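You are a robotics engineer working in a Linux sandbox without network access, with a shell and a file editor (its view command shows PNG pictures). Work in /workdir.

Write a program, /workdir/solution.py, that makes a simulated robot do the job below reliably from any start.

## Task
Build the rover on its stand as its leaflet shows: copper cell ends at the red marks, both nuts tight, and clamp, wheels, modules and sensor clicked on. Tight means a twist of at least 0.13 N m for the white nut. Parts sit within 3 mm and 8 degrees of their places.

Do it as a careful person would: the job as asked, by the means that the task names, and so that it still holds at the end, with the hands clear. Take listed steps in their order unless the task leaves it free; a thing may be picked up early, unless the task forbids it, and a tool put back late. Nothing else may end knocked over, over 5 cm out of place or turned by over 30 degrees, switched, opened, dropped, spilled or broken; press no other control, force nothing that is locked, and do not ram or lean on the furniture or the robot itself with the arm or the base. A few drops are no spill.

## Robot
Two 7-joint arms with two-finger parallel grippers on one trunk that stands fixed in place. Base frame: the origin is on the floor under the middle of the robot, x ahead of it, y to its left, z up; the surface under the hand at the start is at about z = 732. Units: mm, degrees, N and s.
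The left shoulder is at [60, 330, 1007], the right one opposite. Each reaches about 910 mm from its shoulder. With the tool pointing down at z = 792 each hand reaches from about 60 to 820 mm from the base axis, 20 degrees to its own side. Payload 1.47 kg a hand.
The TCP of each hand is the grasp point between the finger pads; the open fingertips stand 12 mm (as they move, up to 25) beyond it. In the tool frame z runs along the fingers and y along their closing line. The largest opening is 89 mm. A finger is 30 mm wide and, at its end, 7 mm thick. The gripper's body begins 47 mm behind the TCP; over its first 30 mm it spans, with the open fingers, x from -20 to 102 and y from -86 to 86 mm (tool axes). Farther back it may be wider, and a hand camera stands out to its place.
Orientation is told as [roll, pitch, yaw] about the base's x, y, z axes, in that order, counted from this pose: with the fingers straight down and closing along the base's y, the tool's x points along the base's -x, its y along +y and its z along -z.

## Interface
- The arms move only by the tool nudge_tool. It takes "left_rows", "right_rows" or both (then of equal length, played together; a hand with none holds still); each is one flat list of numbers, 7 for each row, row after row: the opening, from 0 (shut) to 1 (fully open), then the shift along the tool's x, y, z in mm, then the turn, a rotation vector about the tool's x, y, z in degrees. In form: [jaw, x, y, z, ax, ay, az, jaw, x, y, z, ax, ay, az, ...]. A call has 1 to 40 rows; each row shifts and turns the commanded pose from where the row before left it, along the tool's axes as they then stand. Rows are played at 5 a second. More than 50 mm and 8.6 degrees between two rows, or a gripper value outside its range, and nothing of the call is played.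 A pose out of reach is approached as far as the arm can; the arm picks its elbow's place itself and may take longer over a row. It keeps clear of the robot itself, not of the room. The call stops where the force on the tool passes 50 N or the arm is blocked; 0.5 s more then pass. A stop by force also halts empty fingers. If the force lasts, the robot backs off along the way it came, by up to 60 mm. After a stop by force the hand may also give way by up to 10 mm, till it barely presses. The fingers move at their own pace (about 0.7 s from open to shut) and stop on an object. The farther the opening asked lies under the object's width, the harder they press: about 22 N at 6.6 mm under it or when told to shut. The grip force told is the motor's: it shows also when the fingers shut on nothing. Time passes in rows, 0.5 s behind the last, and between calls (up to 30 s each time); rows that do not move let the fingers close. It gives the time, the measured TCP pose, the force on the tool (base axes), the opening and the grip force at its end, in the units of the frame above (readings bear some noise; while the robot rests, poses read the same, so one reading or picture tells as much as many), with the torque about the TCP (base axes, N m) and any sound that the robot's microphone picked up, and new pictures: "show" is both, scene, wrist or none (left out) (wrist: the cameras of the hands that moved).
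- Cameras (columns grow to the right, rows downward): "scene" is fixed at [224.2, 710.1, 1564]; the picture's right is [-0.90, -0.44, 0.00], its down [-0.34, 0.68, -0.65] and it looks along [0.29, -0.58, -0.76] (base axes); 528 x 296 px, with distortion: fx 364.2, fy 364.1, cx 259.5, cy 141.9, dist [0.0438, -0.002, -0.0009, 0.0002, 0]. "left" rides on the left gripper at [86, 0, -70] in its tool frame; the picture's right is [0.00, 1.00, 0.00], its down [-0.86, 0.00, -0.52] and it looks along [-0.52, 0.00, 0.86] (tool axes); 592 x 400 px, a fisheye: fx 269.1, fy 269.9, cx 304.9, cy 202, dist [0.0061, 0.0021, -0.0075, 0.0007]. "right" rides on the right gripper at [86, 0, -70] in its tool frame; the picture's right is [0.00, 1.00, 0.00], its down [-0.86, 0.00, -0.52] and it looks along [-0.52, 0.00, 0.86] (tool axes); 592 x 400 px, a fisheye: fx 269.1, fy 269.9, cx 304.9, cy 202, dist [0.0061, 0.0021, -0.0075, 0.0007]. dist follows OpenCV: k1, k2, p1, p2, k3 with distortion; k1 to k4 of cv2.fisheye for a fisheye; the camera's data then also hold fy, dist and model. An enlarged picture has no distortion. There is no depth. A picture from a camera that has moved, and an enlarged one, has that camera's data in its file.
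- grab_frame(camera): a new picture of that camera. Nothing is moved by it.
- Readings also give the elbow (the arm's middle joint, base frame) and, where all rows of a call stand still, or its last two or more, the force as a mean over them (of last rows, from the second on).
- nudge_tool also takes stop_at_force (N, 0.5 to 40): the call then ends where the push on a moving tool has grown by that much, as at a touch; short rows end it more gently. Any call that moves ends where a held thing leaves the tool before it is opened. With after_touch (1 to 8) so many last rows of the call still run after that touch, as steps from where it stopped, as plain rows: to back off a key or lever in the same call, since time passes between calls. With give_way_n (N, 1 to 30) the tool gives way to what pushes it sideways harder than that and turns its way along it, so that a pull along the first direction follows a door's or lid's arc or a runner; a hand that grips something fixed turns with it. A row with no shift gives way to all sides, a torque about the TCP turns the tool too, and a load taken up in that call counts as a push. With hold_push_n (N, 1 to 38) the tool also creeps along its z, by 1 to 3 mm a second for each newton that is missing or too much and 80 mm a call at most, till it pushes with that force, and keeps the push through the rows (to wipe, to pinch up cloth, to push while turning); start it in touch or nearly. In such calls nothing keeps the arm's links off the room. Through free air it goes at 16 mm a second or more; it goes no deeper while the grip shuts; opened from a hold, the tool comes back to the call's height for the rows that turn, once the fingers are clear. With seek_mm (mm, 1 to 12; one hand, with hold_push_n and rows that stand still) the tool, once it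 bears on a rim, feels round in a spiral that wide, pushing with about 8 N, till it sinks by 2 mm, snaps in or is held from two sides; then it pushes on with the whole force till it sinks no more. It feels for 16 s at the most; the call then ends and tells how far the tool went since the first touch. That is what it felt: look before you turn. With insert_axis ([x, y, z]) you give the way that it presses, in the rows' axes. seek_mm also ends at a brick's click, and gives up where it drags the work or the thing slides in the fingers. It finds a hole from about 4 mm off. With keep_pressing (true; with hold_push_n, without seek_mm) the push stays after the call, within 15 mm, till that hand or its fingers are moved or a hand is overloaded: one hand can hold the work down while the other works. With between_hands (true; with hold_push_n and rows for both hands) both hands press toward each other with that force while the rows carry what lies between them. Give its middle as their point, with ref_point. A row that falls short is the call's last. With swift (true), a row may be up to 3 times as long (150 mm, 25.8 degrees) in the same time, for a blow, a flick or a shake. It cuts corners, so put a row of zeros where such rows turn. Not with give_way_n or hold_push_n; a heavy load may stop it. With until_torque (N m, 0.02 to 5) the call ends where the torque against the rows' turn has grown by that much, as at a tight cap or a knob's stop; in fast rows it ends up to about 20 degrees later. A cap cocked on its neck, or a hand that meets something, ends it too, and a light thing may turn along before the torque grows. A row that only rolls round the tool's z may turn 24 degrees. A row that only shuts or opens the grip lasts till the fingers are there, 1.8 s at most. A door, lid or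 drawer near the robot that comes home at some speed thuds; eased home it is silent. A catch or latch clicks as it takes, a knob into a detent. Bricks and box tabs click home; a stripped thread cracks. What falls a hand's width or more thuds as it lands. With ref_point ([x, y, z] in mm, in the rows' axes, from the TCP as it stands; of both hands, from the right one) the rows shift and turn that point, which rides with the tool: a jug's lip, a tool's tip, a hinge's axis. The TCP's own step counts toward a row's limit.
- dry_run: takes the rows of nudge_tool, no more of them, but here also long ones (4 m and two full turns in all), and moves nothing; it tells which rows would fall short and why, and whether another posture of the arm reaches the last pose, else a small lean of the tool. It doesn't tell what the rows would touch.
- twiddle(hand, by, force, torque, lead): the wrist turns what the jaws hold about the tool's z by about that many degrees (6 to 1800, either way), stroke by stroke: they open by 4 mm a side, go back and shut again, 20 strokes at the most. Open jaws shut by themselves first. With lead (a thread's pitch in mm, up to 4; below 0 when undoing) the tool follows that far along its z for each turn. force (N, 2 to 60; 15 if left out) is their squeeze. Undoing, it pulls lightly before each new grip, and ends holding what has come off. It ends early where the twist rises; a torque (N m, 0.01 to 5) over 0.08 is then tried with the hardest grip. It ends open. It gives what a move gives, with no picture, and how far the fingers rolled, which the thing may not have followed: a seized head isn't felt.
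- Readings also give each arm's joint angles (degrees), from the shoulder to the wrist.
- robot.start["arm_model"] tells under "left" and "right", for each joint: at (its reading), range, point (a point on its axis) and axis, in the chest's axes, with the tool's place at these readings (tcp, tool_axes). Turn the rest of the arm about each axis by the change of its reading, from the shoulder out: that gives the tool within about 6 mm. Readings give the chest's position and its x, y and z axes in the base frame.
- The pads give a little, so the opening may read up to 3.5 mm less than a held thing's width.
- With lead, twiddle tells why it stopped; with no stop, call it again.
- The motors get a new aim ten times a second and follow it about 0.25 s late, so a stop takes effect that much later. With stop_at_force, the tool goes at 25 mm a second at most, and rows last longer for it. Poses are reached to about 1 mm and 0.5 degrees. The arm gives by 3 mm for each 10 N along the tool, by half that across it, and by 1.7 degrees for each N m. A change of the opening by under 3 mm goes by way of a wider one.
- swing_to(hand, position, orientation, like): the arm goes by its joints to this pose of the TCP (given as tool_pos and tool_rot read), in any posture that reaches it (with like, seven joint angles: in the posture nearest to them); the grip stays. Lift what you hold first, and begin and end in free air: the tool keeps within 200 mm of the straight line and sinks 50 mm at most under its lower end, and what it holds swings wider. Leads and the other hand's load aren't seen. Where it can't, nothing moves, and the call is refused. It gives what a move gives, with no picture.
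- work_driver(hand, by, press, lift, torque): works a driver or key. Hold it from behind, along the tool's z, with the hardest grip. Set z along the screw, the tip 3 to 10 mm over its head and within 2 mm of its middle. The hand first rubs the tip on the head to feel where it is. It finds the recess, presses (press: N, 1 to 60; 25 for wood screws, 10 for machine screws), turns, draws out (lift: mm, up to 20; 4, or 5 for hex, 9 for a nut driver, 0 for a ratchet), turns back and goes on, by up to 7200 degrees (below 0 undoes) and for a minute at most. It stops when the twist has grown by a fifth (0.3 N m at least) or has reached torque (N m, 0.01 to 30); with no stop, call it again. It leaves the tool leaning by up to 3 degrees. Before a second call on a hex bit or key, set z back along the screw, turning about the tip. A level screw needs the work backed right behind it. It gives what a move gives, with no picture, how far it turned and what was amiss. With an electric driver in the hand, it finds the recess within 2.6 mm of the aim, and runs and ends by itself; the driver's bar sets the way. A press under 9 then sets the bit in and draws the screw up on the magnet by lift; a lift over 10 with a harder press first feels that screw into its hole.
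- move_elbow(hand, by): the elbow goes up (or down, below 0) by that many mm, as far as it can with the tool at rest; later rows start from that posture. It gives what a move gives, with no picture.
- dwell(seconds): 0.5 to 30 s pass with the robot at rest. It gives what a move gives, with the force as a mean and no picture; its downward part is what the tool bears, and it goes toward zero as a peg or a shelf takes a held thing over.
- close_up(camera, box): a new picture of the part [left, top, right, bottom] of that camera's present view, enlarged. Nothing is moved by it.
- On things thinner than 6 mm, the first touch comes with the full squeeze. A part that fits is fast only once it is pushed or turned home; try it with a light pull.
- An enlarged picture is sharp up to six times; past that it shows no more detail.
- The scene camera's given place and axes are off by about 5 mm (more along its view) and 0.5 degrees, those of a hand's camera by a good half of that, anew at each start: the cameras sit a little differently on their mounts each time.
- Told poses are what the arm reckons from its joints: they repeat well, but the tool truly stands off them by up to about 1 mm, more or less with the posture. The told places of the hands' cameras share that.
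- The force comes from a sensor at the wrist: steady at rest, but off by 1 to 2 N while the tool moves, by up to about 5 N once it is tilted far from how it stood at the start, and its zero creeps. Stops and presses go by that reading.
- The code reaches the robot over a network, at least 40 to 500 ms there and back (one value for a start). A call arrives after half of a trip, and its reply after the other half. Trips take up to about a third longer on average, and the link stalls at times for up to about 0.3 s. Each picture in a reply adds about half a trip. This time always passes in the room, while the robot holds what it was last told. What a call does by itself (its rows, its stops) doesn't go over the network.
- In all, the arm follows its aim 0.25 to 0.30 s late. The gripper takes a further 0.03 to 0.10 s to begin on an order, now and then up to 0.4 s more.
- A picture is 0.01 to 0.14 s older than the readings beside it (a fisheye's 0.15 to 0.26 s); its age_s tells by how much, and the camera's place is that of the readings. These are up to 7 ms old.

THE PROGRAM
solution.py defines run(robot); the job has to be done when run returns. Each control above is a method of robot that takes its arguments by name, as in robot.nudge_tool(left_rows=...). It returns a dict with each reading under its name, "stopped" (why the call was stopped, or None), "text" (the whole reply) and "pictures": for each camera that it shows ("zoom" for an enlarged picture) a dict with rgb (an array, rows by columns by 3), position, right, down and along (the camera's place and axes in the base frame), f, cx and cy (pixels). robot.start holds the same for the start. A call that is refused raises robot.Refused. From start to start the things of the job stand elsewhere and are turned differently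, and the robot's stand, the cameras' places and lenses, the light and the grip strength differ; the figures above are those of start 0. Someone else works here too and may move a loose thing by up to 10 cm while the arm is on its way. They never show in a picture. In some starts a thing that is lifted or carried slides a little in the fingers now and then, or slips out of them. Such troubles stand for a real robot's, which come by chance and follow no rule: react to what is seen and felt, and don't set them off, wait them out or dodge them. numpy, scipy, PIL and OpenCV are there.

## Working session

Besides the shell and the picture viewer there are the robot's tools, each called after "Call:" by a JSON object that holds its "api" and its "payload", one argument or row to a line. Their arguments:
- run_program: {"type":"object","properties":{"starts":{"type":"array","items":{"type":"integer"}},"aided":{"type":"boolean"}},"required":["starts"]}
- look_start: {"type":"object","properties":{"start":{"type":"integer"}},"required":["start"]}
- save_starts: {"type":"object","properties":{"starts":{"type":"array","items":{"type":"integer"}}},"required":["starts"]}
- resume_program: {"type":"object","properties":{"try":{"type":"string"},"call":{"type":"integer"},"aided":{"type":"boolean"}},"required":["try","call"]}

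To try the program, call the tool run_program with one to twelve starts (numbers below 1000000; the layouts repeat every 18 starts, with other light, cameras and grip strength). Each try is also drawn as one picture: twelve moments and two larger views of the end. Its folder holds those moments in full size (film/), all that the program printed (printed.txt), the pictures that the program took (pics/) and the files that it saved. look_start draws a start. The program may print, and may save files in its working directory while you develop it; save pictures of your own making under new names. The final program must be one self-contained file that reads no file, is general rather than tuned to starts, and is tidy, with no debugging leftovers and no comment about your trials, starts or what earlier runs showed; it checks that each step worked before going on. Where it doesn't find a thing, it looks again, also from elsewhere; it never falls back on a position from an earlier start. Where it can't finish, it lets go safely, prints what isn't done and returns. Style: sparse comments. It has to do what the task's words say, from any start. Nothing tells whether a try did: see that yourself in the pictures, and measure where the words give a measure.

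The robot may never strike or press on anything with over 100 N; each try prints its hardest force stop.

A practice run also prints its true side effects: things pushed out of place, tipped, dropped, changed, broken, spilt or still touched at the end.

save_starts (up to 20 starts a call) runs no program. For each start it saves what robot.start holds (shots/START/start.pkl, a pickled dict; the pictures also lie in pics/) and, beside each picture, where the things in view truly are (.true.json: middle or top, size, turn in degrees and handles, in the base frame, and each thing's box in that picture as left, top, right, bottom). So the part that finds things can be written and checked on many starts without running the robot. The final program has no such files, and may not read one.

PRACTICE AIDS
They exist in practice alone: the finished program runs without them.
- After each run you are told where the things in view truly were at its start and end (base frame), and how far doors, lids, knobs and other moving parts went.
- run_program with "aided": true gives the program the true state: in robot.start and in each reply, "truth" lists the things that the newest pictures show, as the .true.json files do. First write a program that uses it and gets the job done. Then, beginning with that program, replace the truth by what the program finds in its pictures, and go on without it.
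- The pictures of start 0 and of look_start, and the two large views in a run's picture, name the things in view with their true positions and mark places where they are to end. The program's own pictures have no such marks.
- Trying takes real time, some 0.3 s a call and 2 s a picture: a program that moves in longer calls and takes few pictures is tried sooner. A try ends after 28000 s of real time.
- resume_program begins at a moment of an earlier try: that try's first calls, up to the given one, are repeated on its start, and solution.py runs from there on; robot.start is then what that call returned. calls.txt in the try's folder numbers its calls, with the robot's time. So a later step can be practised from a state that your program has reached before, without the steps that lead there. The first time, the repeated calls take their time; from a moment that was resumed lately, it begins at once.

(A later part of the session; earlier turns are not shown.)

```bash
cd /workdir && ls && wc -l src/*.py && cat dev/mk.sh && cat dev/main3.py && cp -r src old/src_v3
```

```text
__pycache__
dev
old
pics
runs
shots
solution.py
src
start0
   227 src/a_geom.py
   100 src/b_view.py
    92 src/c_edge.py
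    79 src/c_match.py
   212 src/d_parts.py
    60 src/e_arm.py
   184 src/f_hand.py
    82 src/g_room.py
   228 src/h_eyes.py
   298 src/i_bench.py
   195 src/j_plan.py
   216 src/k_work.py
   153 src/l_build.py
  2126 total
#!/bin/bash
# mk.sh [main] : dev build; no argument: final build
cd /workdir; if [ -z "$1" ]; then cat src/*.py > solution.py; else cat src/*.py dev/wrap.py dev/$1.py > solution.py; fi; python3 -m py_compile solution.py && wc -l solution.py
VERBOSE=False
# practice only: lets go of parts in mid-carry so that the recovery is exercised
_D={'todo':set(),'rng':None}
@_wrap(Handler,'carry')
def _(old,self,goal):
    rng=_D['rng']
    if _S['job'] not in _D['todo'] or (self.held.kind in (MOTOR,WHEEL) and rng.random()<0.5): return old(self,goal)
    _D['todo'].discard(_S['job']); hand=self.hand; reach=hand.reach
    def broken(*path,step):
        k=max(1,int(len(path)*rng.uniform(0.25,1.0))); lean=rng.uniform(-30,65)*(rng.random()<0.7)
        reach(*path[:k],step=step)
        if lean:
            up=shifted(hand.aim,Z*(20 if lean>0 else 35)); T=up@frame(axes=turn(Y*lean))
            if abs(T[2,2])>0.4 and np.isfinite(hand.effort([T])[0]) and np.isfinite(self.obstacles(self.held).cost([T],60)[0]): hand.move(up,T)
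        keep=hand.opening; hand.opening=min(OPEN,self.width+14); log('DROP',self.held.kind.name,hand.aim[:3,3],'lean',round(lean))
        hand.move(shifted(hand.aim,unit((goal-hand.aim)[:3,3]*(1,1,0))*40+Z*6),step=10); hand.play([STILL]*2); hand.move(shifted(hand.aim,Z*30)); hand.set_opening(keep)
    hand.reach=broken
    try: old(self,goal)
    finally: del hand.reach
def main(robot):
    seed=int(abs(robot.start['left_tool_pos'][0]*10+robot.start['right_tool_pos'][1]*70+robot.start['pictures']['left']['rgb'].mean()*1000)); _D['rng']=rng=np.random.default_rng(seed)
    b,jobs=Builder(robot),leaflet(); chosen=PICK(jobs,rng); _D['todo']=set(DROPS(chosen,rng)); log('drops',_D['todo'])
    b.persist('survey',b.survey,4)
    for job in chosen:
        if job.base and job.base.part is None: continue
        try: b.persist(job.name,partial(b.fit_part,job),TRIES)
        except (Trouble,ValueError) as t:
            print('GAVE UP',job.name,t)
            with suppress(Trouble): b.stand_clear()
            b.lost=[]
    b.retire(); print('t',_S['t'],'calls',_S['calls'],'cpu %.0f'%time.process_time())
TRIES=5
PICK=lambda jobs,rng:[j for j in jobs if j.name in ('left motor','holder','cell 1','deck','rear nut','driver','sensor')]
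DROPS=lambda jobs,rng:[j.name for j in jobs if j.name!='deck']
```

```bash
cd /workdir && cat src/j_plan.py
```

```text
# ---------------------------------------------------------------- choosing grips

STANDOFF = 7.0


class Grasp:
    """A way to take a part: pose is the part's pose as the grip needs it, grip the tool's pose on the part.

    With a goal, the part is only laid down there again."""

    def __init__(self, cost, hand, pose, grip, width, opening, goal=None):
        self.cost, self.hand, self.pose, self.grip = cost, hand, pose, grip
        self.width, self.opening, self.goal = width, opening, goal


def cheapest(grasps):
    return min((grasp for grasp in grasps if grasp and np.isfinite(grasp.cost)), key=lambda grasp: grasp.cost, default=None)


def reach_cost(hand, tools):
    tools = np.array(tools)
    raised = tools.copy()
    raised[:, 2, 3] += 55
    cost = hand.effort([*tools, *raised])
    return cost.reshape(2, -1).max(0) + np.maximum(-hand.side * tools[:, 1, 3] - 60, 0) / 150


def room_to_open(obstacles, tools, width):
    """The cost of each tool pose and the opening for it: wide where there is room."""
    openings = np.minimum([width + 13, width + 7], OPEN)
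    costs = np.array([obstacles.cost(tools, opening) + 0.4 * k for k, opening in enumerate(openings)])
    shut = obstacles.cost(tools, width)
    return costs.min(0) + np.where(np.isfinite(shut), 0, np.inf), openings[costs.argmin(0)]


def pinch_grips(kind, pinch, axes, now, later):
    """Tool poses with these axes that get much pad on the part, with their costs, best first.

    The tips stay off the table while the part's direction now points up, and if possible while later does."""
    _, width, middle, half = pinch
    face = np.array(list(itertools.product(*(np.linspace(-h, h, 7 + int(h / 5) if h else 1) for h in half)))) @ axes
    slide, depth = (grid.ravel() for grid in np.meshgrid(np.arange(-14, 15.0) * max(1, half.max() / 20), np.arange(-8, 11, 0.5)))
    covered = ramp(15 - np.abs(face[:, 0] - slide[:, None]), 1, 4) * ramp(depth[:, None] - face[:, 2], 0.5, 3)
    hold = covered.mean(1) * max(1, half.max() / 15) - 0.006 * np.abs(slide) - 0.003 * np.abs(depth - 4)
    tips = middle + slide[:, None] * axes[:, 0] + depth[:, None] * axes[:, 2]
    sunk, drop = ((kind.corners @ up).min() + 2.2 - tips @ up + np.abs(up @ axes) @ (15, width / 2 + 7, 0) for up in (now, later))
    cost = 2 * (1 - hold) + 3 * ramp(hold, 0.25, 0.12) + np.where(drop > 0, 2 + drop / 5, 0)
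    cost[(sunk > 0) | (drop > 14) | (hold < 0.12)] = np.inf
    best = cost.argmin()
    picks = {np.where((np.abs(slide - slide[best] - aside) < 1.2) & (depth <= depth[best] - back), cost, np.inf).argmin()
             for aside in (0, -7, 7, -16, 16, -28, 28) for back in (-99, 2, 4)}
    return [(frame(tips[k] - axes[:, 2] * tip_depth(width), axes), cost[k]) for k in sorted(picks, key=cost.__getitem__) if cost[k] < cost[best] + 1.5]


def clear_of_table(tool, width, floor):
    """The tool's pose, raised if the fingertips would reach the table."""
    return shifted(tool, Z * max(0, floor + 1.2 - apply(tool, hand_points(round(width))[0])[:, 2].min()))


class Planner:
    """Works out how one of some hands can take a part."""

    def __init__(self, bench, part, hands=()):
        self.bench, self.part, self.kind, self.hands, room = bench, part, part.kind, hands, bench.room
        loose = [(other.kind.shape, other.pose) for other in bench.loose() if other is not part]
        self.beside, self.around = Obstacles(room, loose), Obstacles(room, loose + bench.assembly(part))
        by_wheels = (np.abs(apply(inverse(bench.chassis), room.points)[..., :2] - (-71, 0)) < (55, 95)).all(-1)
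        self.space = ndimage.distance_transform_edt(room.bare & ~by_wheels & (self.around.tight < room.floor + 1)) * room.STEP
        self.spots, self.known_places = room.points[::10, ::10][self.space[::10, ::10] > 12], {}

    def switching(self, hand):
        return 0.0 if hand is self.bench.hand else 0.8

    def seat_costs(self, job):
        """How cramped each of a job's grips is at the seat by loose things."""
        seat = self.bench.seat_of(job)
        seats = [seat, shifted(seat, -self.bench.chassis[:3, :3] @ job.way * (job.depth + STANDOFF))]
        free = self.beside.gaps(seats, self.kind.points, self.beside.tight)[0].min() > 1
        return np.array([self.beside.cost(seats @ grip, width + 6).max() if free else np.inf for grip, width, _ in job.grips])

    def fitting(self, job, pose, hands):
        """The best grasp that takes the part from a pose straight to its seat."""
        options = [(pose @ twin, grip, width, handicap + cramped) for (grip, width, handicap), cramped in zip(job.grips, self.seat_costs(job))
                   for twin in self.kind.twins if (pose @ twin @ grip)[2, 2] < -0.85]
        if not options:
            return None
        picks, puts = np.array([(start @ grip, self.bench.seat_of(job) @ grip) for start, grip, _, _ in options]).transpose(1, 0, 2, 3)
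        cost = np.array([handicap for *_, handicap in options]) + np.degrees(np.arccos(np.minimum(-picks[:, 2, 2], 1))) / 20
        widths, openings = np.array([width for _, _, width, _ in options]), np.zeros(len(options))
        for width in set(widths):
            at = widths == width
            cramped, openings[at] = room_to_open(self.around, picks[at], width)
            cost[at] += cramped
        order = [k for k in np.argsort(cost)[:40] if np.isfinite(cost[k])]
        found = []
        for hand in hands if order else ():
            total = cost[order] + reach_cost(hand, [*picks[order], *puts[order]]).reshape(2, -1).sum(0) + self.switching(hand)
            k = order[total.argmin()]
            found.append(Grasp(total.min(), hand, *options[k][:3], openings[k]))
        return cheapest(found)

    def turning(self, pose, up, hands):
        """Grasps that can set the part down with its direction up pointing upward, best first."""
        kind, options, up = self.kind, [], self.kind.released(pose[2, :3], up)
        for pinch, sign in itertools.product(kind.pinches, (1, -1)):
            closing, groups = sign * pinch[0], {}
            for start in (pose @ twin for twin in kind.twins):
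                if abs(start[2, :3] @ closing) < 0.6 and abs(up @ closing) < 0.25:
                    groups.setdefault(tuple(np.round(start[2, :3] * 2)), []).append(start)
            if kind.spin is not None and groups:
                level = min(abs(start[2, :3] @ closing) - start[2, :3] @ up for group in groups.values() for start in group)
                groups = {0: [start for group in groups.values() for start in group if abs(start[2, :3] @ closing) - start[2, :3] @ up < level + 0.05]}
            for group, lean in itertools.product(groups.values(), (-35, -30, -25, -20, -10, 0, 15, 30, 45, 50, 55, 60, 65)):
                now = group[0][2, :3]
                down = -unit(now - closing * (now @ closing))
                axes = turn(closing * lean) @ np.column_stack([np.cross(closing, down), closing, down])
                end_lean = np.degrees(np.arctan2(axes[:, 0] @ up, -axes[:, 2] @ up))
                best = None
                for grip, weakness in pinch_grips(kind, pinch, axes, now, up) if -36 < end_lean < 66 else ():
                    if best is None or best[0].min() > weakness + 0.3:
                        cost, openings = room_to_open(self.around, np.array(group) @ grip, pinch[1])
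                        if best is None or cost.min() + weakness < best[0].min():
                            best = cost + weakness, openings, grip
                if best:
                    leaning = (abs(lean) + abs(end_lean)) / 40 + sum(0.3 * (abs(a - 15) > 47) for a in (lean, end_lean)) + 3 * abs(now @ closing)
                    options += [(c + leaning, start, best[2], pinch[1], o) for c, o, start in zip(*best[:2], group) if np.isfinite(c)]
        found = []
        for hand in hands if options else ():
            reach = reach_cost(hand, [start @ grip for _, start, grip, _, _ in options]) + self.switching(hand)
            found += [Grasp(option[0] + extra, hand, *option[1:]) for option, extra in zip(options, reach) if np.isfinite(extra)]
        best = {(grasp.hand, id(grasp.grip)): grasp for grasp in sorted(found, key=lambda grasp: -grasp.cost)}
        return sorted(best.values(), key=lambda grasp: grasp.cost)

    def places(self, up, near):
        """Free places on the mat for the part with its direction up pointing upward, and their costs."""
        key = tuple(np.round(up, 2))
        if key not in self.known_places:
            bases = np.array([self.kind.resting(turn(Z * yaw) @ onto(up, Z), Z * self.bench.room.floor) for yaw in range(0, 360, 30)])
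            outlines = np.array([apply(base, self.kind.points[::len(self.kind.points) // 60 + 1]) for base in bases])
            clearance = self.space[self.bench.room.cells(self.spots[:, None, None] + outlines)].min(-1)
            self.known_places[key] = bases, np.where(clearance > 7, ramp(clearance, 42, 7), np.inf)
        bases, cramped = self.known_places[key]
        cost = cramped + (np.maximum(self.spots[:, 0] - 600, 0) / 150 + np.linalg.norm(self.spots[:, :2] - near[:2], axis=1) / 500)[:, None]
        keep = []
        for k in np.argsort(cost.min(1)):
            if len(keep) < 30 and all(np.linalg.norm(self.spots[k] - self.spots[other]) > 25 for other in keep):
                keep.append(k)
        return np.array([shifted(base, self.spots[k] * (1, 1, 0)) for k in keep for base in bases]).reshape(-1, 4, 4), cost[keep].ravel()

    def laying(self, grasp, goals, cramped, count):
        """The best few of some goals for a grasp, as grasps."""
        puts = goals @ grasp.grip
        puts += clear_of_table(puts[0], grasp.width, self.bench.room.floor) - puts[0]
        cost = cramped + self.around.cost(puts, min(grasp.width + 10, OPEN))
        order = [k for k in np.argsort(cost)[:150] if np.isfinite(cost[k])]
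        if not order:
            return []
        cost = grasp.cost + cost[order] + reach_cost(grasp.hand, puts[order])
        return [Grasp(cost[k], grasp.hand, grasp.pose, grasp.grip, grasp.width, grasp.opening, goals[order[k]])
                for k in np.argsort(cost)[:count] if np.isfinite(cost[k])]

    def moving(self, pose, up, onward=None, tries=1):
        """A grasp and a free place to lay the part down. onward(pose) gives the grasp that would go on from there."""
        grasps = self.turning(pose, up, self.hands)[:4]
        if not grasps or not len(self.spots):
            return None
        places, best = self.places(self.kind.released(pose[2, :3], up), pose[:3, 3]), None
        ranked = sorted((option for grasp in grasps for option in self.laying(grasp, *places, tries)), key=lambda grasp: grasp.cost)
        for count, grasp in enumerate(ranked[:2 * tries]):
            if best and count >= tries / 3:
                break
            if onward:
                later = onward(self.kind.settled(grasp.goal, self.bench.room.floor))
                grasp.cost += 1 + later.cost if later else np.inf
            best = cheapest([best, grasp])
        return best

    def route(self, job, pose):
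        """The first grasp on the way to the seat. A part that lies on the wrong face is turned face by face."""
        kind, hands, wanted = self.kind, self.bench.hands, job.seat[2, :3]
        faces = sorted([wanted, *kind.ups], key=lambda up: kind.tilt(up, wanted))

        def turning_on(goal):
            limit = min(kind.tilt(T[2, :3], wanted) for T in (pose, goal))
            nearer = (self.turning(goal, up, hands) for up in faces if kind.tilt(up, wanted) < max(limit - 10, 1))
            return next((grasps[0] for grasps in nearer if grasps), None)

        best = self.fitting(job, pose, self.hands)
        if best is None or best.cost > 5:
            best = cheapest([best, self.moving(pose, wanted, lambda goal: self.fitting(job, goal, hands), 12)])
        for up in faces:
            best = best or self.moving(pose, up, turning_on, 6)
        return best
```

```bash
cd /workdir && cat src/k_work.py
```

```text
# ---------------------------------------------------------------- handling parts

class Handler(Bench):
    """Takes, carries and fits parts."""

    def hover(self, part, tool, width):
        top = apply(part.pose, part.kind.corners)[:, 2].max()
        tips = apply(tool, [(x, 0, tip_depth(width)) for x in both(15)])[:, 2].min()
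        return max(38.0, top - tips + 14)

    def pick(self, part, grasp):
        hand, kind, others = self.hand, part.kind, self.neighbours(part)
        tool = grasp.pose @ grasp.grip
        rise, back = self.hover(part, tool, grasp.width), (Z - tool[:3, 1] * tool[2, 1]) / (1 - tool[2, 1] ** 2)
        hand.opening = grasp.opening
        self.travel(shifted(tool, back * rise))
        view = hand.look(box_points(kind.shape, grasp.pose, 7))
        part.pose = self.confirm(part, grasp.pose, view, others)
        tool = part.pose @ grasp.grip
        aim = hand.command(view, tool)
        hand.move(shifted(aim, back * (rise - 8)))
        if hand.move(*(shifted(aim, back * z) for z in (4, 2, 0)), stop_at_force=5)["stopped"]:
            raise Trouble(f"the fingers met something beside the {kind.name}")
        offset = (inverse(tool) @ hand.pose)[:3, 3] * (1, 0, 1)
        hand.set_opening(max(grasp.width - 10, 0))
        if not grasp.width - 4.5 < hand.gap < grasp.width + 2.5:
            hand.set_opening(grasp.opening)
            raise Trouble(f"the fingers did not close on the {kind.name}")
        self.held, self.grip, self.width = part, grasp.grip @ frame(offset), grasp.width
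        out = self.way_out(part, tool)
        hand.move(shifted(aim, 2 * Z), shifted(aim, out + 4 * Z), shifted(aim, out + rise * Z), step=15)
        self.check_hold()

    def way_out(self, part, tool):
        """The level shift that brings a part on the table out from under the rover."""
        roof, around, points = Obstacles(self.room, self.assembly()), self.obstacles(part), part.kind.points
        if part.bottom > self.floor + 12 or roof.gaps(part.pose, points, roof.tight)[0] > -12:
            return np.zeros(3)
        beside = Obstacles(self.room, [(other.kind.shape, other.pose) for other in self.loose() if other is not part])
        shifts = np.array([turn(Z * yaw)[0] * length for length in range(3, 60, 3) for yaw in range(0, 360, 15)])
        poses, further = (np.array([shifted(part.pose, shift + unit(shift) * more + 4 * Z) for shift in shifts]) for more in (0, 3))
        cost = (np.linalg.norm(shifts, axis=1) + 200 * (roof.gaps(poses, points, roof.tight)[0] < -12) + 60 * (beside.gaps(further, points, beside.tight)[0] < 0)
                + np.minimum(5 * around.cost(further @ inverse(part.pose) @ tool, self.width), 80))
        return (further[cost.argmin()] - part.pose)[:3, 3] * (1, 1, 0)

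    def confirm(self, part, pose, view, others):
        """The pose of an inspected part as it shows from the hand that is about to take it."""
        kind = part.kind
        if colour_match(kind, pose, view, 4, others)[0][0] < 0.3:
            raise Lost(part, "has gone")
        fit = fit_near(kind, pose, view, others)
        if fit.quality < 0.42:
            raise Trouble(f"the {kind.name} has shifted")
        fit = Fit(kind.shape, fit.pose, [view, part.view], loose_freedoms(kind, fit.pose, view, 1, 3, 1, 2), others, search=False)
        return laid_flat(kind, fit, view, others, self.floor).pose

    def check_hold(self):
        part = self.held
        part.pose = self.hand.pose @ inverse(self.grip)
        if self.hand.gap < max(self.width - 5, 3):
            self.held = None
            raise Lost(part, "slipped out of the fingers")

    def carry(self, goal):
        try:
            self.travel(goal)
        finally:
            self.check_hold()

    def sight_held(self, view):
        """Corrects the grip from a picture of the held part."""
        kind, best = self.held.kind, None
        pivot = shifted(view.tool, view.tool[:3, 2] * (tip_depth(self.width) - 3))
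        pose = view.tool @ inverse(self.grip)
        for slide, spread in ((0, dict(x=0.5, z=0.6, b=2.5)), (2, dict(x=0.6, z=2.5, b=6))):
            free = without_spin(kind, pose, freedoms(view.tool[:3, :3], **spread, y=0.5, a=0.7, c=0.7))
            free[:, :3] += np.radians(np.cross(free[:, 3:], (pose - pivot)[:3, 3]))
            fit = Fit(kind.shape, shifted(pose, slide * view.tool[:3, 2]), [view], free, self.assembly())
            if best is None or fit.quality > best.quality + 0.06:
                best = fit
        if best.quality < 0.33:
            raise Trouble(f"the {kind.name} sits askew in the fingers")
        self.grip = inverse(best.pose) @ view.tool
        return best.pose

    def withdraw(self, opening, rise):
        hand = self.hand
        hand.set_opening(min(opening, OPEN))
        hand.reach(shifted(hand.aim, 5 * Z), shifted(hand.aim, rise * Z), step=12)

    def put_down(self, goal, sighted=True):
        hand, part, kind = self.hand, self.held, self.held.kind
        self.carry(shifted(clear_of_table(goal @ self.grip, self.width, self.floor), 25 * Z))
        view = hand.look(box_points(kind.shape, part.pose, 6))
        if sighted:
            self.sight_held(view)
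        part.pose = kind.resting(goal[:3, :3], np.r_[apply(goal, kind.middle)[:2], self.floor])
        aim = hand.command(view, clear_of_table(part.pose @ self.grip, self.width, self.floor))
        rise = self.hover(part, aim, self.width)
        hand.move(shifted(aim, 14 * Z))
        hand.move(*(shifted(aim, z * Z) for z in (3, 2, 1, 0, -0.6)), stop_at_force=3)
        self.check_hold()
        may_topple = part.bottom > self.floor + 2 or not sighted or kind not in (MOTOR, WHEEL)
        part.pose, self.held = kind.settled(part.pose, self.floor), None
        self.withdraw(self.width + 10, rise)
        if may_topple and not self.identify(part):
            raise Lost(part, "did not stay where it was laid")

    def base_fit(self, job, view):
        """The job's seat as a view shows it."""
        base = job.base and job.base.part
        shape, pose = (base.kind.shape, self.chassis @ base.fitted) if base else (CHASSIS, self.chassis)
        fit = Fit(shape, pose, [view], freedoms(x=0.7, y=0.7, c=0.5, z=0.15), self.assembly(base)[1:])
        if fit.quality < 0.35:
            wide = Fit(shape, pose, [view], freedoms(x=4, y=4, c=2.5, z=0.5, a=0.5, b=0.5), self.assembly(base)[1:])
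            fit = wide if wide.quality > 0.5 else fit
        if fit.quality > 0.5:
            level = shifted(fit.pose, Z * (pose - fit.pose)[2, 3])
            if base:
                base.fitted = inverse(self.chassis) @ level
            else:
                self.play = inverse(self.hand.chassis) @ level
        return (fit.pose if fit.quality > 0.35 else pose) @ job.seat

    def line_up(self, view, goal, way):
        hand = self.hand
        hand.move(hand.command(view, goal), step=4)
        for _ in range(2):
            error = twist_between(hand.pose, goal)
            if np.linalg.norm(np.cross(error[:3], way)) < 0.5:
                break
            hand.move(moved(hand.aim, 0.7 * error))

    def bring_to_seat(self, job, way):
        """Lines the held part up just short of its seat, and gives the tool's pose at the end of its way."""
        hand, kind, seat, planned = self.hand, job.kind, self.seat_of(job), self.grip
        self.carry(shifted(seat @ self.grip, -way * (job.depth + STANDOFF)))
        view = hand.look([*box_points(kind.shape, self.held.pose, 3), *box_points(kind.shape, seat, 25)])
        view.covers.append((kind.shape, self.sight_held(view)))
        shift, swing = apart(planned, self.grip)
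        if shift > 5 or swing > 8:
            raise Trouble(f"the {kind.name} has slid in the fingers")
        goal = shifted(self.base_fit(job, view) @ self.grip, -job.drop * way)
        self.line_up(view, shifted(goal, -way * (job.depth - job.drop + 3)), way)
        return goal

    def push_home(self, job, goal, way):
        """Whether the held part went on as far as it should."""
        hand, snaps = self.hand, self.link.snaps

        def short():
            self.check_hold()
            return (goal - hand.pose)[:3, 3] @ way

        allowed = THREAD + 1.3 if job.kind is NUT else 1.2
        hand.move(shifted(hand.aim, way * (short() + 0.7 * (not job.drop))), step=1.3, stop_at_force=5)
        if self.link.snaps == snaps and short() > allowed:
            hand.press(way, 9, seek_mm=3)
        if job.clicks:
            return self.click(way, snaps)
        if not job.drop and job.kind is not NUT:
            hand.press(way, 8)
        return short() < allowed + 0.3

    def click(self, way, snaps):
        for force in (8, 16, 25):
            if self.link.snaps == snaps:
                self.hand.press(way, force)
        return self.link.snaps > snaps

    def attach(self, job):
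        hand, way = self.hand, self.chassis[:3, :3] @ job.way
        for _ in range(3):
            goal = self.bring_to_seat(job, way)
            if self.push_home(job, goal, way):
                break
            hand.reach(shifted(goal, -way * (job.depth - job.drop + STANDOFF)), step=4)
        else:
            raise Trouble(f"the {job.name} did not go on")
        part, self.held = self.held, None
        part.pose = hand.pose @ inverse(self.grip)
        firm = job.kind is not NUT or self.tighten(goal @ inverse(self.grip))
        self.withdraw(max(self.width + 5, hand.opening), 45)
        if not firm:
            raise Trouble(f"the {job.name} did not come tight")
        if not job.clicks and not self.sight_seated(job, part):
            if not self.identify(part):
                raise Lost(part, "did not stay on its seat")
            if not job.kind.lies_at(part.pose, self.seat_of(job)):
                raise Trouble(f"the {job.name} sits askew")

    def tighten(self, seat):
        """Whether the nut in the fingers could be turned until it was tight."""
        hand = self.hand
        for _ in range(12):
            reply = self.link.call("twiddle", hand=hand.name, by=360, force=15, torque=0.2, lead=0.8)
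            hand.aim, hand.opening = hand.pose, hand.gap
            if "torque" in (reply["stopped"] or ""):
                return True
            hand.move(frame(seat[:3, 3] + Z * (10.3 + tip_depth(21)), hand.aim[:3, :3]), step=2, stop_at_force=5)
        return False

    def sight_seated(self, job, part):
        """Whether a picture shows the part on its seat; its pose becomes what the picture shows."""
        kind = job.kind
        view = self.hand.look(box_points(kind.shape, self.seat_of(job), 25))
        view.covers.append((kind.shape, self.seat_of(job)))
        seat = self.base_fit(job, view)
        view.covers.pop()
        axes = np.column_stack([np.cross(job.way, X), X, -job.way])
        free = without_spin(kind, seat, freedoms(self.chassis[:3, :3] @ axes, z=2, a=2.5, b=2.5, x=0.4, y=0.4, c=0.7))
        fit = Fit(kind.shape, seat, [view], free, self.assembly())
        part.pose, part.view = fit.pose, view
        return fit.quality > 0.35 and kind.lies_at(fit.pose, seat)
```

```bash
cd /workdir && cat src/l_build.py
```

```text
# ---------------------------------------------------------------- the job

def spacing(part, kind, pose):
    """The level distance from a part to another kind of part at a pose."""
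    ours, theirs = (apply(T, sort.points[::3])[:, :2] for sort, T in ((part.kind, part.pose), (kind, pose)))
    return np.linalg.norm(ours[:, None] - theirs, axis=-1).min()


class Builder(Handler):
    def aside(self, part, hands):
        planner = Planner(self, part, hands)
        grasps = (planner.moving(part.pose, up) for up in sorted(part.kind.ups, key=lambda up: part.kind.tilt(up, part.pose[2, :3])))
        return next(filter(None, grasps), None)

    def route(self, job, part, hands):
        return Planner(self, part, hands).route(job, part.pose)

    def choose(self, job):
        """The next part to take for a job, a way to plan its grasp, and that grasp. It may be one that is in the way.

        A part that has fallen onto the rover goes first."""
        parts = [part for part in self.loose(job.kind) if np.isfinite(Planner(self, part).seat_costs(job).min())]
        found = [(part, grasp) for part in parts for grasp in [self.route(job, part, self.hands)] if grasp]
        if found:
            part, grasp = min(found, key=lambda pair: pair[1].cost - 20 * (pair[0].bottom > self.floor + STAND - 5))
            return part, partial(self.route, job), grasp
        places = [part.pose for part in parts] or [self.seat_of(job)]
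        gaps = {other: min(spacing(other, job.kind, pose) + 99 * (pose is other.pose) for pose in places) for other in self.loose()}
        for other in sorted(gaps, key=gaps.get):
            grasp = gaps[other] < 70 and self.aside(other, self.hands)
            if grasp:
                return other, self.aside, grasp
        if parts:
            raise Lost(parts[0], "cannot be taken as it seems to lie")
        raise Trouble(f"the seat of the {job.name} is blocked")

    def take(self, job):
        """Picks up the part that a job needs moved next."""
        part, plan, grasp = self.choose(job)
        for _ in range(3):
            self.use(grasp.hand)
            if not self.inspect(part, split_yaw(grasp.pose @ grasp.grip)[0] + 40 * grasp.hand.side) and not self.identify(part):
                raise Lost(part, "is not where it was")
            grasp = plan(part, [self.hand]) or plan(part, self.hands)
            if grasp is None:
                break
            if grasp.hand is self.hand:
                self.pick(part, grasp)
                return grasp
        raise Trouble(f"the {part.kind.name} cannot be taken where it lies")

    def read_mark(self, job):
        """Turns a cell's seat so that its copper end comes to the red mark."""
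        seat = self.seat_of(job)
        self.use_nearer_hand(seat[:3, 3])
        self.look_from_above(seat[:3, 3], 175, heading(self.chassis[:3, 0]) + 180 * (self.hand.side > 0))
        view = self.hand.look(box_points(CELL.shape, seat, 35))
        seat = self.base_fit(job, view)
        marks = np.array([[(x, y, z - job.seat[2, 3]) for x in np.linspace(-3, 3, 7)] for y, z in ((27.4, 14.3), (16, 2.7))])
        ahead, behind = (redness(view, apply(seat, marks * (1, side, 1))) for side in (1, -1))
        if abs(ahead - behind) < 0.2:
            raise Trouble(f"the red mark for {job.name} was not made out")
        if behind > ahead:
            job.seat = job.seat @ frame(axes=turn(Z * 180))

    def fit_part(self, job):
        if not self.loose(job.kind):
            self.look_for(job.kind)
        if not self.loose(job.kind):
            raise Trouble(f"no {job.kind.name} was found")
        if job.kind is CELL:
            self.read_mark(job)
        part = self.fallen_home(job) or self.put_on(job)
        job.part, part.fitted = part, inverse(self.chassis) @ self.seat_of(job)

    def fallen_home(self, job):
        """A part that already lies on a seat where it needs no push or turn."""
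        if not job.clicks and job.kind is not NUT:
            return next((part for part in self.loose(job.kind) if job.kind.lies_at(part.pose, self.seat_of(job))), None)

    def put_on(self, job):
        for _ in range(7):
            grasp, part = self.take(job), self.held
            if grasp.goal is None:
                self.attach(job)
                return part
            self.put_down(grasp.goal)
        raise Trouble(f"the {job.kind.name} would not lie as needed")

    def lay_aside(self):
        part = self.held
        planner, grasp = Planner(self, part), Grasp(0, self.hand, part.pose, self.grip, self.width, OPEN)
        found = planner.laying(grasp, *planner.places(part.kind.level(part.pose[:3, :3])[2], part.middle), 1)
        if not found:
            raise Trouble(f"there is no room to lay the {part.kind.name} down")
        self.put_down(found[0].goal, sighted=False)

    def stand_clear(self):
        """After trouble: lifts the hand and lays down what it holds."""
        hand = self.hand
        hand.aim = hand.pose
        hand.play([STILL] * 2)
        if self.held:
            self.check_hold()
        hand.move(shifted(hand.aim, Z * np.clip(TABLE_HEIGHT + 110 - hand.aim[2, 3], 0, 50)), step=12)
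        if hand.contorted:
            self.park()
        if self.held:
            self.check_hold()
            self.lay_aside()

    def persist(self, name, step, tries):
        """Carries out a step; after trouble it stands clear, looks for what was lost and tries again."""
        trouble = None
        for _ in range(tries):
            try:
                if trouble:
                    self.stand_clear()
                while self.lost:
                    part = self.lost.pop()
                    self.look_for(part.kind, part.middle)
                return step()
            except (Trouble, ValueError) as new:
                trouble = new
                print(f"{name}: {trouble}")
                self.hand.setbacks.append(self.hand.goal)
                if isinstance(trouble, Lost):
                    self.parts.remove(trouble.part)
                    self.lost.append(trouble.part)
                    self.ruled_out = []
        raise trouble

    def retire(self):
        """Lays down what is held and takes the hand away."""
        for _ in range(3):
            with suppress(Trouble, ValueError):
                self.stand_clear()
                return self.park()


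def run(robot):
    builder, jobs = Builder(robot), leaflet()
    try:
        builder.persist("survey", builder.survey, 4)
        for job in jobs:
            builder.persist(job.name, partial(builder.fit_part, job), 12)
        print("The rover is built.")
    except (Trouble, ValueError) as trouble:
        print(f"Stopped, as {trouble}. Not done:", ", ".join(job.name for job in jobs if job.part is None))
    finally:
        builder.retire()
```

```bash
cd /workdir && cat src/a_geom.py src/b_view.py src/c_edge.py
```

```text
"""Builds the rover kit on its stand. Parts are found by fitting solid models to hand-camera pictures."""
import itertools
from contextlib import suppress
from functools import lru_cache, partial, reduce

import cv2
import numpy as np
from scipy import ndimage
from scipy.optimize import least_squares
from scipy.spatial import ConvexHull
from scipy.spatial.transform import Rotation

# ---------------------------------------------------------------- geometry (mm, degrees)

X, Y, Z = np.eye(3)
DOWN = np.diag([-1.0, 1.0, -1.0])


def unit(v):
    return v / np.maximum(np.linalg.norm(v, axis=-1, keepdims=True), 1e-9)


def turn(vector):
    return Rotation.from_rotvec(vector, degrees=True).as_matrix()


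def turn_of(matrix):
    return Rotation.from_matrix(matrix).as_rotvec(degrees=True)


def frame(position=(0, 0, 0), axes=None):
    T = np.eye(4)
    T[:3, 3] = position
    if axes is not None:
        T[:3, :3] = axes
    return T


def inverse(T):
    return frame(-T[:3, :3].T @ T[:3, 3], T[:3, :3].T)


def apply(T, points):
    return np.asarray(points, float) @ T[:3, :3].T + T[:3, 3]


def shifted(T, by):
    return frame(T[:3, 3] + by, T[:3, :3])


def turned(T, vector, about=None):
    about = T[:3, 3] if about is None else about
    R = turn(vector)
    return frame(about + R @ (T[:3, 3] - about), R @ T[:3, :3])


def moved(T, twist):
    return turned(shifted(T, twist[:3]), twist[3:])


def twist_between(A, B):
    return np.r_[B[:3, 3] - A[:3, 3], turn_of(B[:3, :3] @ A[:3, :3].T)]


def apart(A, B):
    return np.linalg.norm(A[:3, 3] - B[:3, 3]), np.linalg.norm(turn_of(A[:3, :3].T @ B[:3, :3]))


def heading(v):
    return np.degrees(np.arctan2(v[1], v[0]))


def hand_axes(yaw, lean=0.0):
    """Fingers down at lean 0; a positive lean raises the camera's side."""
    return turn(Z * yaw) @ turn(Y * lean) @ DOWN


def split_yaw(tool):
    """A tool's orientation as a yaw after a tilt."""
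    _, _, z, w = Rotation.from_matrix(tool[:3, :3] @ DOWN).as_quat()
    yaw = 2 * np.degrees(np.arctan2(z, w))
    return yaw, turn_of(turn(-Z * yaw) @ tool[:3, :3] @ DOWN)


def angle(u, v):
    return np.degrees(np.arccos(np.clip(u @ v, -1, 1)))


def onto(u, v):
    """The smallest turn that takes one direction to another."""
    axis = np.cross(u, v)
    if np.linalg.norm(axis) < 1e-6:
        axis = np.cross(u, np.eye(3)[np.argmin(np.abs(u))])
    return turn(unit(axis) * angle(u, v))


def surface(boxes, spacing):
    points = []
    for lo, hi in boxes:
        grid = np.stack(np.meshgrid(*[np.linspace(a, b, int((b - a) / spacing + 0.8) + 1) for a, b in zip(lo, hi)]), -1).reshape(-1, 3)
        points.append(grid[((grid == lo) | (grid == hi)).any(1)])
    return np.vstack(points)


class Shape:
    """Boxes and cylinders, with marks that only show as edges."""

    def __init__(self):
        self.boxes, self.rods, self.lines, self.rings, self.fillets = [], [], [], [], []

    def box(self, x, y, z, tint, edges=True, fillet=0.0):
        lo, hi = np.sort(np.array([x, y, z], float), axis=1).T
        self.boxes.append((lo + 0.3 * fillet, hi - 0.3 * fillet, tint))
        lo, hi = lo + fillet, hi - fillet
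        for k in range(3 * edges):
            for a, b in itertools.product((lo, hi), repeat=2):
                p, q = lo.copy(), hi.copy()
                p[k - 1] = q[k - 1] = a[k - 1]
                p[k - 2] = q[k - 2] = b[k - 2]
                if fillet:
                    self.fillets.append((k, (p + q) / 2, fillet, (q - p)[k] / 2, tint))
                else:
                    self.lines.append((p, q))
        return self

    def rod(self, axis, centre, radius, length, tint):
        centre = np.array(centre, float)
        self.rods.append((axis, centre, radius, length / 2, tint))
        for side in (-0.5, 0.5):
            self.ring(axis, centre + np.eye(3)[axis] * side * length, radius)
        return self

    def ring(self, axis, centre, radius):
        self.rings.append((axis, np.array(centre, float), radius))
        return self

    def outline(self, x, y, z):
        corners = np.array([(x[0], y[0], z), (x[1], y[0], z), (x[1], y[1], z), (x[0], y[1], z)], float)
        self.lines += [(corners[k - 1], corners[k]) for k in range(4)]
        return self

    def pocket(self, x, y, inner, wall, floor, top, bevel, tint):
        def span(grow):
            return (x - inner[0] / 2 - grow, x + inner[0] / 2 + grow), (y - inner[1] / 2 - grow, y + inner[1] / 2 + grow)

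        (ox, oy), (ix, iy) = span(wall), span(bevel)
        for k in (0, 1):
            self.box((ox[k], ix[k]), oy, (floor, top), tint, False).box(ox, (oy[k], iy[k]), (floor, top), tint, False)
        self.lines += [(np.array([a, b, floor]), np.array([a, b, top])) for a in ox for b in oy]
        return self.outline(ox, oy, floor).outline(ox, oy, top).outline(ix, iy, top)

    def tints(self):
        return sorted({solid[-1] for solid in self.boxes + self.rods})

    def bounds(self):
        half = [np.where(np.arange(3) == axis, h, r) for axis, _, r, h, _ in self.rods]
        return ([(lo, hi) for lo, hi, _ in self.boxes]
                + [(rod[1] - h, rod[1] + h) for rod, h in zip(self.rods, half)])

    def extent(self):
        lo, hi = zip(*self.bounds())
        return np.min(lo, 0), np.max(hi, 0)

    def centroid(self):
        lo, hi = np.array(self.bounds()).transpose(1, 0, 2)
        return np.average((lo + hi) / 2, axis=0, weights=(hi - lo).prod(1))

    def edge_points(self, eye, step):
        lines = list(self.lines)
        for axis, centre, radius, half, _ in self.rods + self.fillets:
            along = np.eye(3)[axis]
            out = (eye - centre) * (1 - along)
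            cos = min(radius / max(np.linalg.norm(out), 1e-6), 1.0)
            for side in (-1, 1):
                p = centre + radius * (unit(out) * cos + side * np.cross(along, unit(out)) * np.sqrt(1 - cos ** 2))
                lines.append((p - half * along, p + half * along))
        points, tangents = [], []
        for p, q in lines:
            n = int(np.linalg.norm(q - p) / step + 0.37)
            points.append(p + (np.arange(n)[:, None] + 0.5) / max(n, 1) * (q - p))
            tangents.append(np.tile(unit(q - p), (n, 1)))
        for axis, centre, radius in self.rings:
            a = np.linspace(0, 2 * np.pi, max(16, int(6.3 * radius / step + 0.37)), endpoint=False)[:, None]
            u, v = np.eye(3)[axis - 2], np.eye(3)[axis - 1]
            points.append(centre + radius * (np.cos(a) * u + np.sin(a) * v))
            tangents.append(np.cos(a) * v - np.sin(a) * u)
        return np.vstack(points), np.vstack(tangents)

    def corners(self):
        """Points that span the shape's hull."""
        points = [np.array(list(itertools.product(*zip(lo, hi)))) for lo, hi, _ in self.boxes]
        a = np.radians(np.arange(0, 360, 15))[:, None]
        for axis, centre, radius, half, _ in self.rods:
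            rim = centre + radius * (np.cos(a) * np.eye(3)[axis - 2] + np.sin(a) * np.eye(3)[axis - 1])
            points += [rim + side * half * np.eye(3)[axis] for side in (-1, 1)]
        return np.vstack(points)

    def cast(self, eye, points, grow=0.0):
        """Where the lines from eye to points first meet the shape (1 = at the point), and its tint there."""
        o = np.broadcast_to(eye, points.shape).T.astype(np.float32, order="C")
        d = (points - eye).T.astype(np.float32, order="C")
        d[np.abs(d) < 1e-6] = 1e-6
        first, tints = np.full(len(points), np.inf, np.float32), np.full(len(points), -1)

        def slab(k, lo, hi):
            a, b = (float(lo - grow) - o[k]) / d[k], (float(hi + grow) - o[k]) / d[k]
            return np.minimum(a, b), np.maximum(a, b)

        def meet(tint, *spans):
            enter, leave = (reduce(pick, ends) for pick, ends in zip((np.maximum, np.minimum), zip(*spans)))
            hit = (enter < leave) & (enter > 0) & (enter < first)
            first[hit], tints[hit] = enter[hit], tint

        for lo, hi, tint in self.boxes:
            meet(tint, *(slab(k, lo[k], hi[k]) for k in range(3)))
        for k, centre, radius, half, tint in self.rods:
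            u, v = o[k - 1] - float(centre[k - 1]), o[k - 2] - float(centre[k - 2])
            square = d[k - 1] ** 2 + d[k - 2] ** 2
            mid = -(d[k - 1] * u + d[k - 2] * v) / square
            miss = (d[k - 1] * v - d[k - 2] * u) ** 2 / square
            reach = np.sqrt(np.maximum((radius + grow) ** 2 - miss, 0) / square)
            meet(tint, (mid - reach, mid + reach), slab(k, centre[k] - half, centre[k] + half))
        return first, tints


def both(half):
    return -half, half


# ---------------------------------------------------------------- pictures

MAT, TABLE, PALE, STEEL, DARK, WHITE, ORANGE, COPPER, RED, YELLOW, GREEN, TEAL, BLUE, PURPLE = range(14)
HUES = {ORANGE: (15, 8, 0.45), COPPER: (25, 9, 0.55), RED: (0, 11, 0.3), YELLOW: (50, 10, 0.38),
        GREEN: (128, 26, 0.13), TEAL: (178, 18, 0.25), BLUE: (228, 14, 0.2), PURPLE: (259, 14, 0.2)}
MAT_COLOUR = np.float32([1.09, 1.01, 0.89])


def ramp(x, low, high):
    return np.clip((x - low) / (high - low), 0, 1)


def chroma(colours):
    r, g, b = np.moveaxis(colours, -1, 0)
    light = (r + g + b) / 3
    return light, (r - (g + b) / 2) / (light + 0.1), 0.866 * (g - b) / (light + 0.1)


def classify(colours):
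    """How well colours match each tint, from 0 to 1; white is neutral and the mat's lightness is 1."""
    light, a, b = chroma(colours)
    depth, hue = np.hypot(a, b), np.degrees(np.arctan2(b, a))
    out = np.zeros((PURPLE + 1,) + light.shape, np.float32)
    for tint, (middle, spread, least) in HUES.items():
        out[tint] = ramp(depth, 0.6 * least, 1.2 * least) * ramp(np.abs((hue - middle + 180) % 360 - 180), 1.8 * spread, 0.7 * spread)
    warm, aside, lit = 0.79 * a + 0.61 * b, np.abs(0.79 * b - 0.61 * a), ramp(light, 0.35, 0.55)
    out[MAT] = lit * ramp(np.hypot(warm - 0.155, aside), 0.07, 0.035)
    out[TABLE] = lit * ramp(warm, 0.07, 0.11) * ramp(warm, 0.45, 0.35) * ramp(aside - 0.15 * warm, 0.06, 0.03)
    out[DARK] = ramp(light - 0.25 * ramp(depth, 0.1, 0.04), 0.55, 0.35) * ramp(depth, 0.5, 0.3)
    out[WHITE] = ramp(light, 0.6, 1.05) * ramp(depth, 0.12, 0.06)
    out[STEEL] = ramp(depth, 0.4, 0.25) * (1 - 0.7 * out[MAT])
    out[PALE] = lit * ramp(depth, 0.35, 0.25) * (1 - 0.4 * out[MAT])
    return out


def even_out(rgb, balance):
    """The picture with its colour cast removed and the mat brought to lightness 1 all over."""
    image = rgb.astype(np.float32) / balance
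    small = cv2.resize(image, None, fx=0.125, fy=0.125, interpolation=cv2.INTER_AREA)
    level = max(np.percentile(small.mean(2), 70), 10.0)
    weight = classify(small / level)[MAT] ** 2
    if weight.mean() > 0.05:
        level = (weight * small.mean(2)).sum() / weight.sum()
    local = (cv2.GaussianBlur(weight * small.mean(2), (0, 0), 6) + 0.02 * level) / (cv2.GaussianBlur(weight, (0, 0), 6) + 0.02)
    return image / cv2.resize(np.float32(local), image.shape[1::-1])[..., None]


def project(lens, camera, points):
    x, y, z = np.moveaxis((points - camera[:3, 3]) @ camera[:3, :3], -1, 0)
    if lens.get("model") == "fisheye":
        r = np.maximum(np.hypot(x, y), 1e-9)
        t = np.arctan2(r, z)
        scale = t * np.polyval([*lens["dist"][::-1], 1], t * t) / r
    else:
        scale = 1 / np.maximum(z, 1e-3)
    return np.stack([lens["cx"] + lens["f"] * x * scale, lens["cy"] + lens.get("fy", lens["f"]) * y * scale], -1)


class View:
    """A picture with its camera's pose (columns: right, down, along) and the things in the hand that cover part of it."""

    def __init__(self, picture, camera, balance, covers=()):
        self.lens = {k: v for k, v in picture.items() if k != "rgb"}
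        self.image = even_out(picture["rgb"], balance)
        self.camera, self.covers = camera, list(covers)

    @property
    def eye(self):
        return self.camera[:3, 3]

    def project(self, points):
        return project(self.lens, self.camera, points)

    def shows(self, points, margin=6):
        u, v = np.moveaxis(self.project(points), -1, 0)
        rows, columns = self.image.shape[:2]
        inside = (u > margin) & (v > margin) & (u < columns - margin) & (v < rows - margin)
        return inside & (unit(points - self.eye) @ self.camera[:3, 2] > 0.52)

    def hides(self, points, others=()):
        hidden = np.zeros(len(points), bool)
        for shapes, grow in ((self.covers, 0.8), (others, -0.05)):
            for shape, pose in shapes:
                back = inverse(pose)
                hidden |= shape.cast(apply(back, self.eye), apply(back, points), grow)[0] < 1
        return hidden

    def pixel_size(self, points):
        return np.median(np.linalg.norm(points - self.eye, axis=-1)) / self.lens["f"]

    def sample(self, points):
        uv = self.project(points).astype(np.float32)
        return cv2.remap(self.image, uv[..., 0], uv[..., 1], cv2.INTER_LINEAR, borderMode=cv2.BORDER_REPLICATE)


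def told_camera(picture):
    axes = Rotation.from_matrix(np.column_stack([picture[k] for k in ("right", "down", "along")])).as_matrix()
    return frame(picture["position"], axes)


def visible_edges(shape, pose, view, step, others=()):
    """Edge points of a shape that a view shows, with their directions and the normals of their sight planes."""
    eye = apply(inverse(pose), view.eye)
    local, tangents = shape.edge_points(eye, step)
    points, tangents = apply(pose, local), tangents @ pose[:3, :3].T
    normals = np.cross(tangents, unit(points - view.eye))
    keep = view.shows(points) & (np.linalg.norm(normals, axis=1) > 0.3)
    keep[keep] = shape.cast(eye, local[keep], -0.04)[0] > 1
    keep[keep] = ~view.hides(points[keep], others)
    return points[keep], tangents[keep], unit(normals[keep])


def edge_profiles(view, points, tangents, normals, width):
    pixel = view.pixel_size(points)
    step = max(0.6 * pixel, width / 30)
    offsets = np.arange(-int(width / step) - 3, int(width / step) + 4) * step
    colours = np.mean([view.sample((points + tangents * s * pixel)[:, None] + offsets[:, None] * normals[:, None])
                       for s in (-3, -1.5, 0, 1.5, 3)], axis=0)
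    slope = ndimage.gaussian_filter1d(colours, 1.1, axis=1, order=1, mode="nearest")
    return offsets, np.linalg.norm(slope, axis=2) / (colours.mean(2) + 0.25)


def nearest_edges(offsets, strength, spread):
    """For each profile the offset of its likeliest edge, and how far to trust it."""
    a, b, c = strength[:, :-2], strength[:, 1:-1], strength[:, 2:]
    at = offsets[1:-1] + (offsets[1] - offsets[0]) * np.clip((a - c) / np.minimum(2 * (a - 2 * b + c), -1e-9), -0.5, 0.5)
    trust = np.where((b > a) & (b >= c), b ** 2 / (b ** 2 + 0.05 ** 2), 0) * np.exp(-0.5 * (at / spread) ** 2)
    best = (np.arange(len(b)), (trust * b ** 0.3).argmax(1))
    return at[best], trust[best]


def freedoms(axes=np.eye(3), **spread):
    """Twists of one standard deviation along (x, y, z) and about (a, b, c) some axes, in the order given."""
    twists = np.kron(np.eye(2), axes.T)
    return np.array([twists["xyzabc".index(name)] * size for name, size in spread.items()])


def edge_motion(points, normals, pose, freedom):
    return np.hstack([normals, np.radians(np.cross(points - pose[:3, 3], normals))]) @ freedom.T


def search_edges(shape, pose, views, freedom, others):
    """The best match on a grid over the first three freedoms."""
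    step = np.linalg.norm(np.ptp(shape.extent(), axis=0)) / 40
    seen = [(view, *visible_edges(shape, pose, view, step, others)) for view in views]
    seen = [(view, p, t, n, edge_motion(p, n, pose, freedom[:3])) for view, p, t, n in seen if len(p) > 5]
    if not seen:
        return np.zeros(3)
    reach = 2.5 * np.percentile(np.abs(np.vstack([s[4] for s in seen])), 85, axis=0)
    pitch = max(0.25, reach.prod() ** (1 / 3) / 11)
    grid = np.stack(np.meshgrid(*[np.linspace(-2.5, 2.5, 2 * int(r / pitch + 0.7) + 1) * (r > 0.3 * pitch) for r in reach]), -1).reshape(-1, 3)
    score, count = np.zeros(len(grid)), 0
    for view, points, tangents, normals, motion in seen:
        offsets, strength = edge_profiles(view, points, tangents, normals, 1.5 * reach.max() + 1)
        spacing = offsets[1] - offsets[0]
        table = ndimage.gaussian_filter1d(strength ** 2 / (strength ** 2 + 0.06 ** 2), 0.4 * pitch / spacing, axis=1)
        table[:, [0, -1]] = np.median(table)
        index = np.clip(np.float32(grid) @ np.float32(motion.T / spacing) + np.float32(len(offsets) / 2), 0, len(offsets) - 1)
        score += np.float32(table).ravel()[index.astype(np.int32) + np.arange(len(points), dtype=np.int32) * len(offsets)].sum(1)
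        count += len(points)
    return grid[np.argmax(score / count - 0.004 * (grid ** 2).sum(1))]


class Fit:
    """A shape's pose matched to the edges in some views. quality is the share of its edges that were found;

    evidence also grows with their number."""

    def __init__(self, shape, pose, views, freedom, others=(), search=True):
        u, step = np.zeros(len(freedom)), np.linalg.norm(np.ptp(shape.extent(), axis=0)) / 70
        if search:
            u[:3] = search_edges(shape, pose, views, freedom, others)
        self.quality, self.evidence, self.information = 0.0, 0.0, np.zeros((6, 6))
        for spread in (0.9, 0.6, 0.45, 0.3, 0.25):
            self.pose = moved(pose, u @ freedom)
            rows = []
            for view in views:
                points, tangents, normals = visible_edges(shape, self.pose, view, step, others)
                if len(points) > 5:
                    width = max(spread, 0.8 * view.pixel_size(points))
                    gap, trust = nearest_edges(*edge_profiles(view, points, tangents, normals, 2.5 * width), width)
                    rows.append(np.column_stack([edge_motion(points, normals, self.pose, np.eye(6)), gap, trust, trust / width ** 2]))
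            if not rows:
                return
            rows = np.vstack(rows)
            J, gap, weight = rows[:, :6], rows[:, 6], rows[:, 8] / 4
            self.quality, self.information = rows[:, 7].mean(), J.T @ (J * weight[:, None])
            self.evidence = (self.quality - 0.4) * len(rows)
            u += np.linalg.solve(freedom @ self.information @ freedom.T + np.eye(len(u)), freedom @ J.T @ (weight * gap) - u)
        self.pose = moved(pose, u @ freedom)
```

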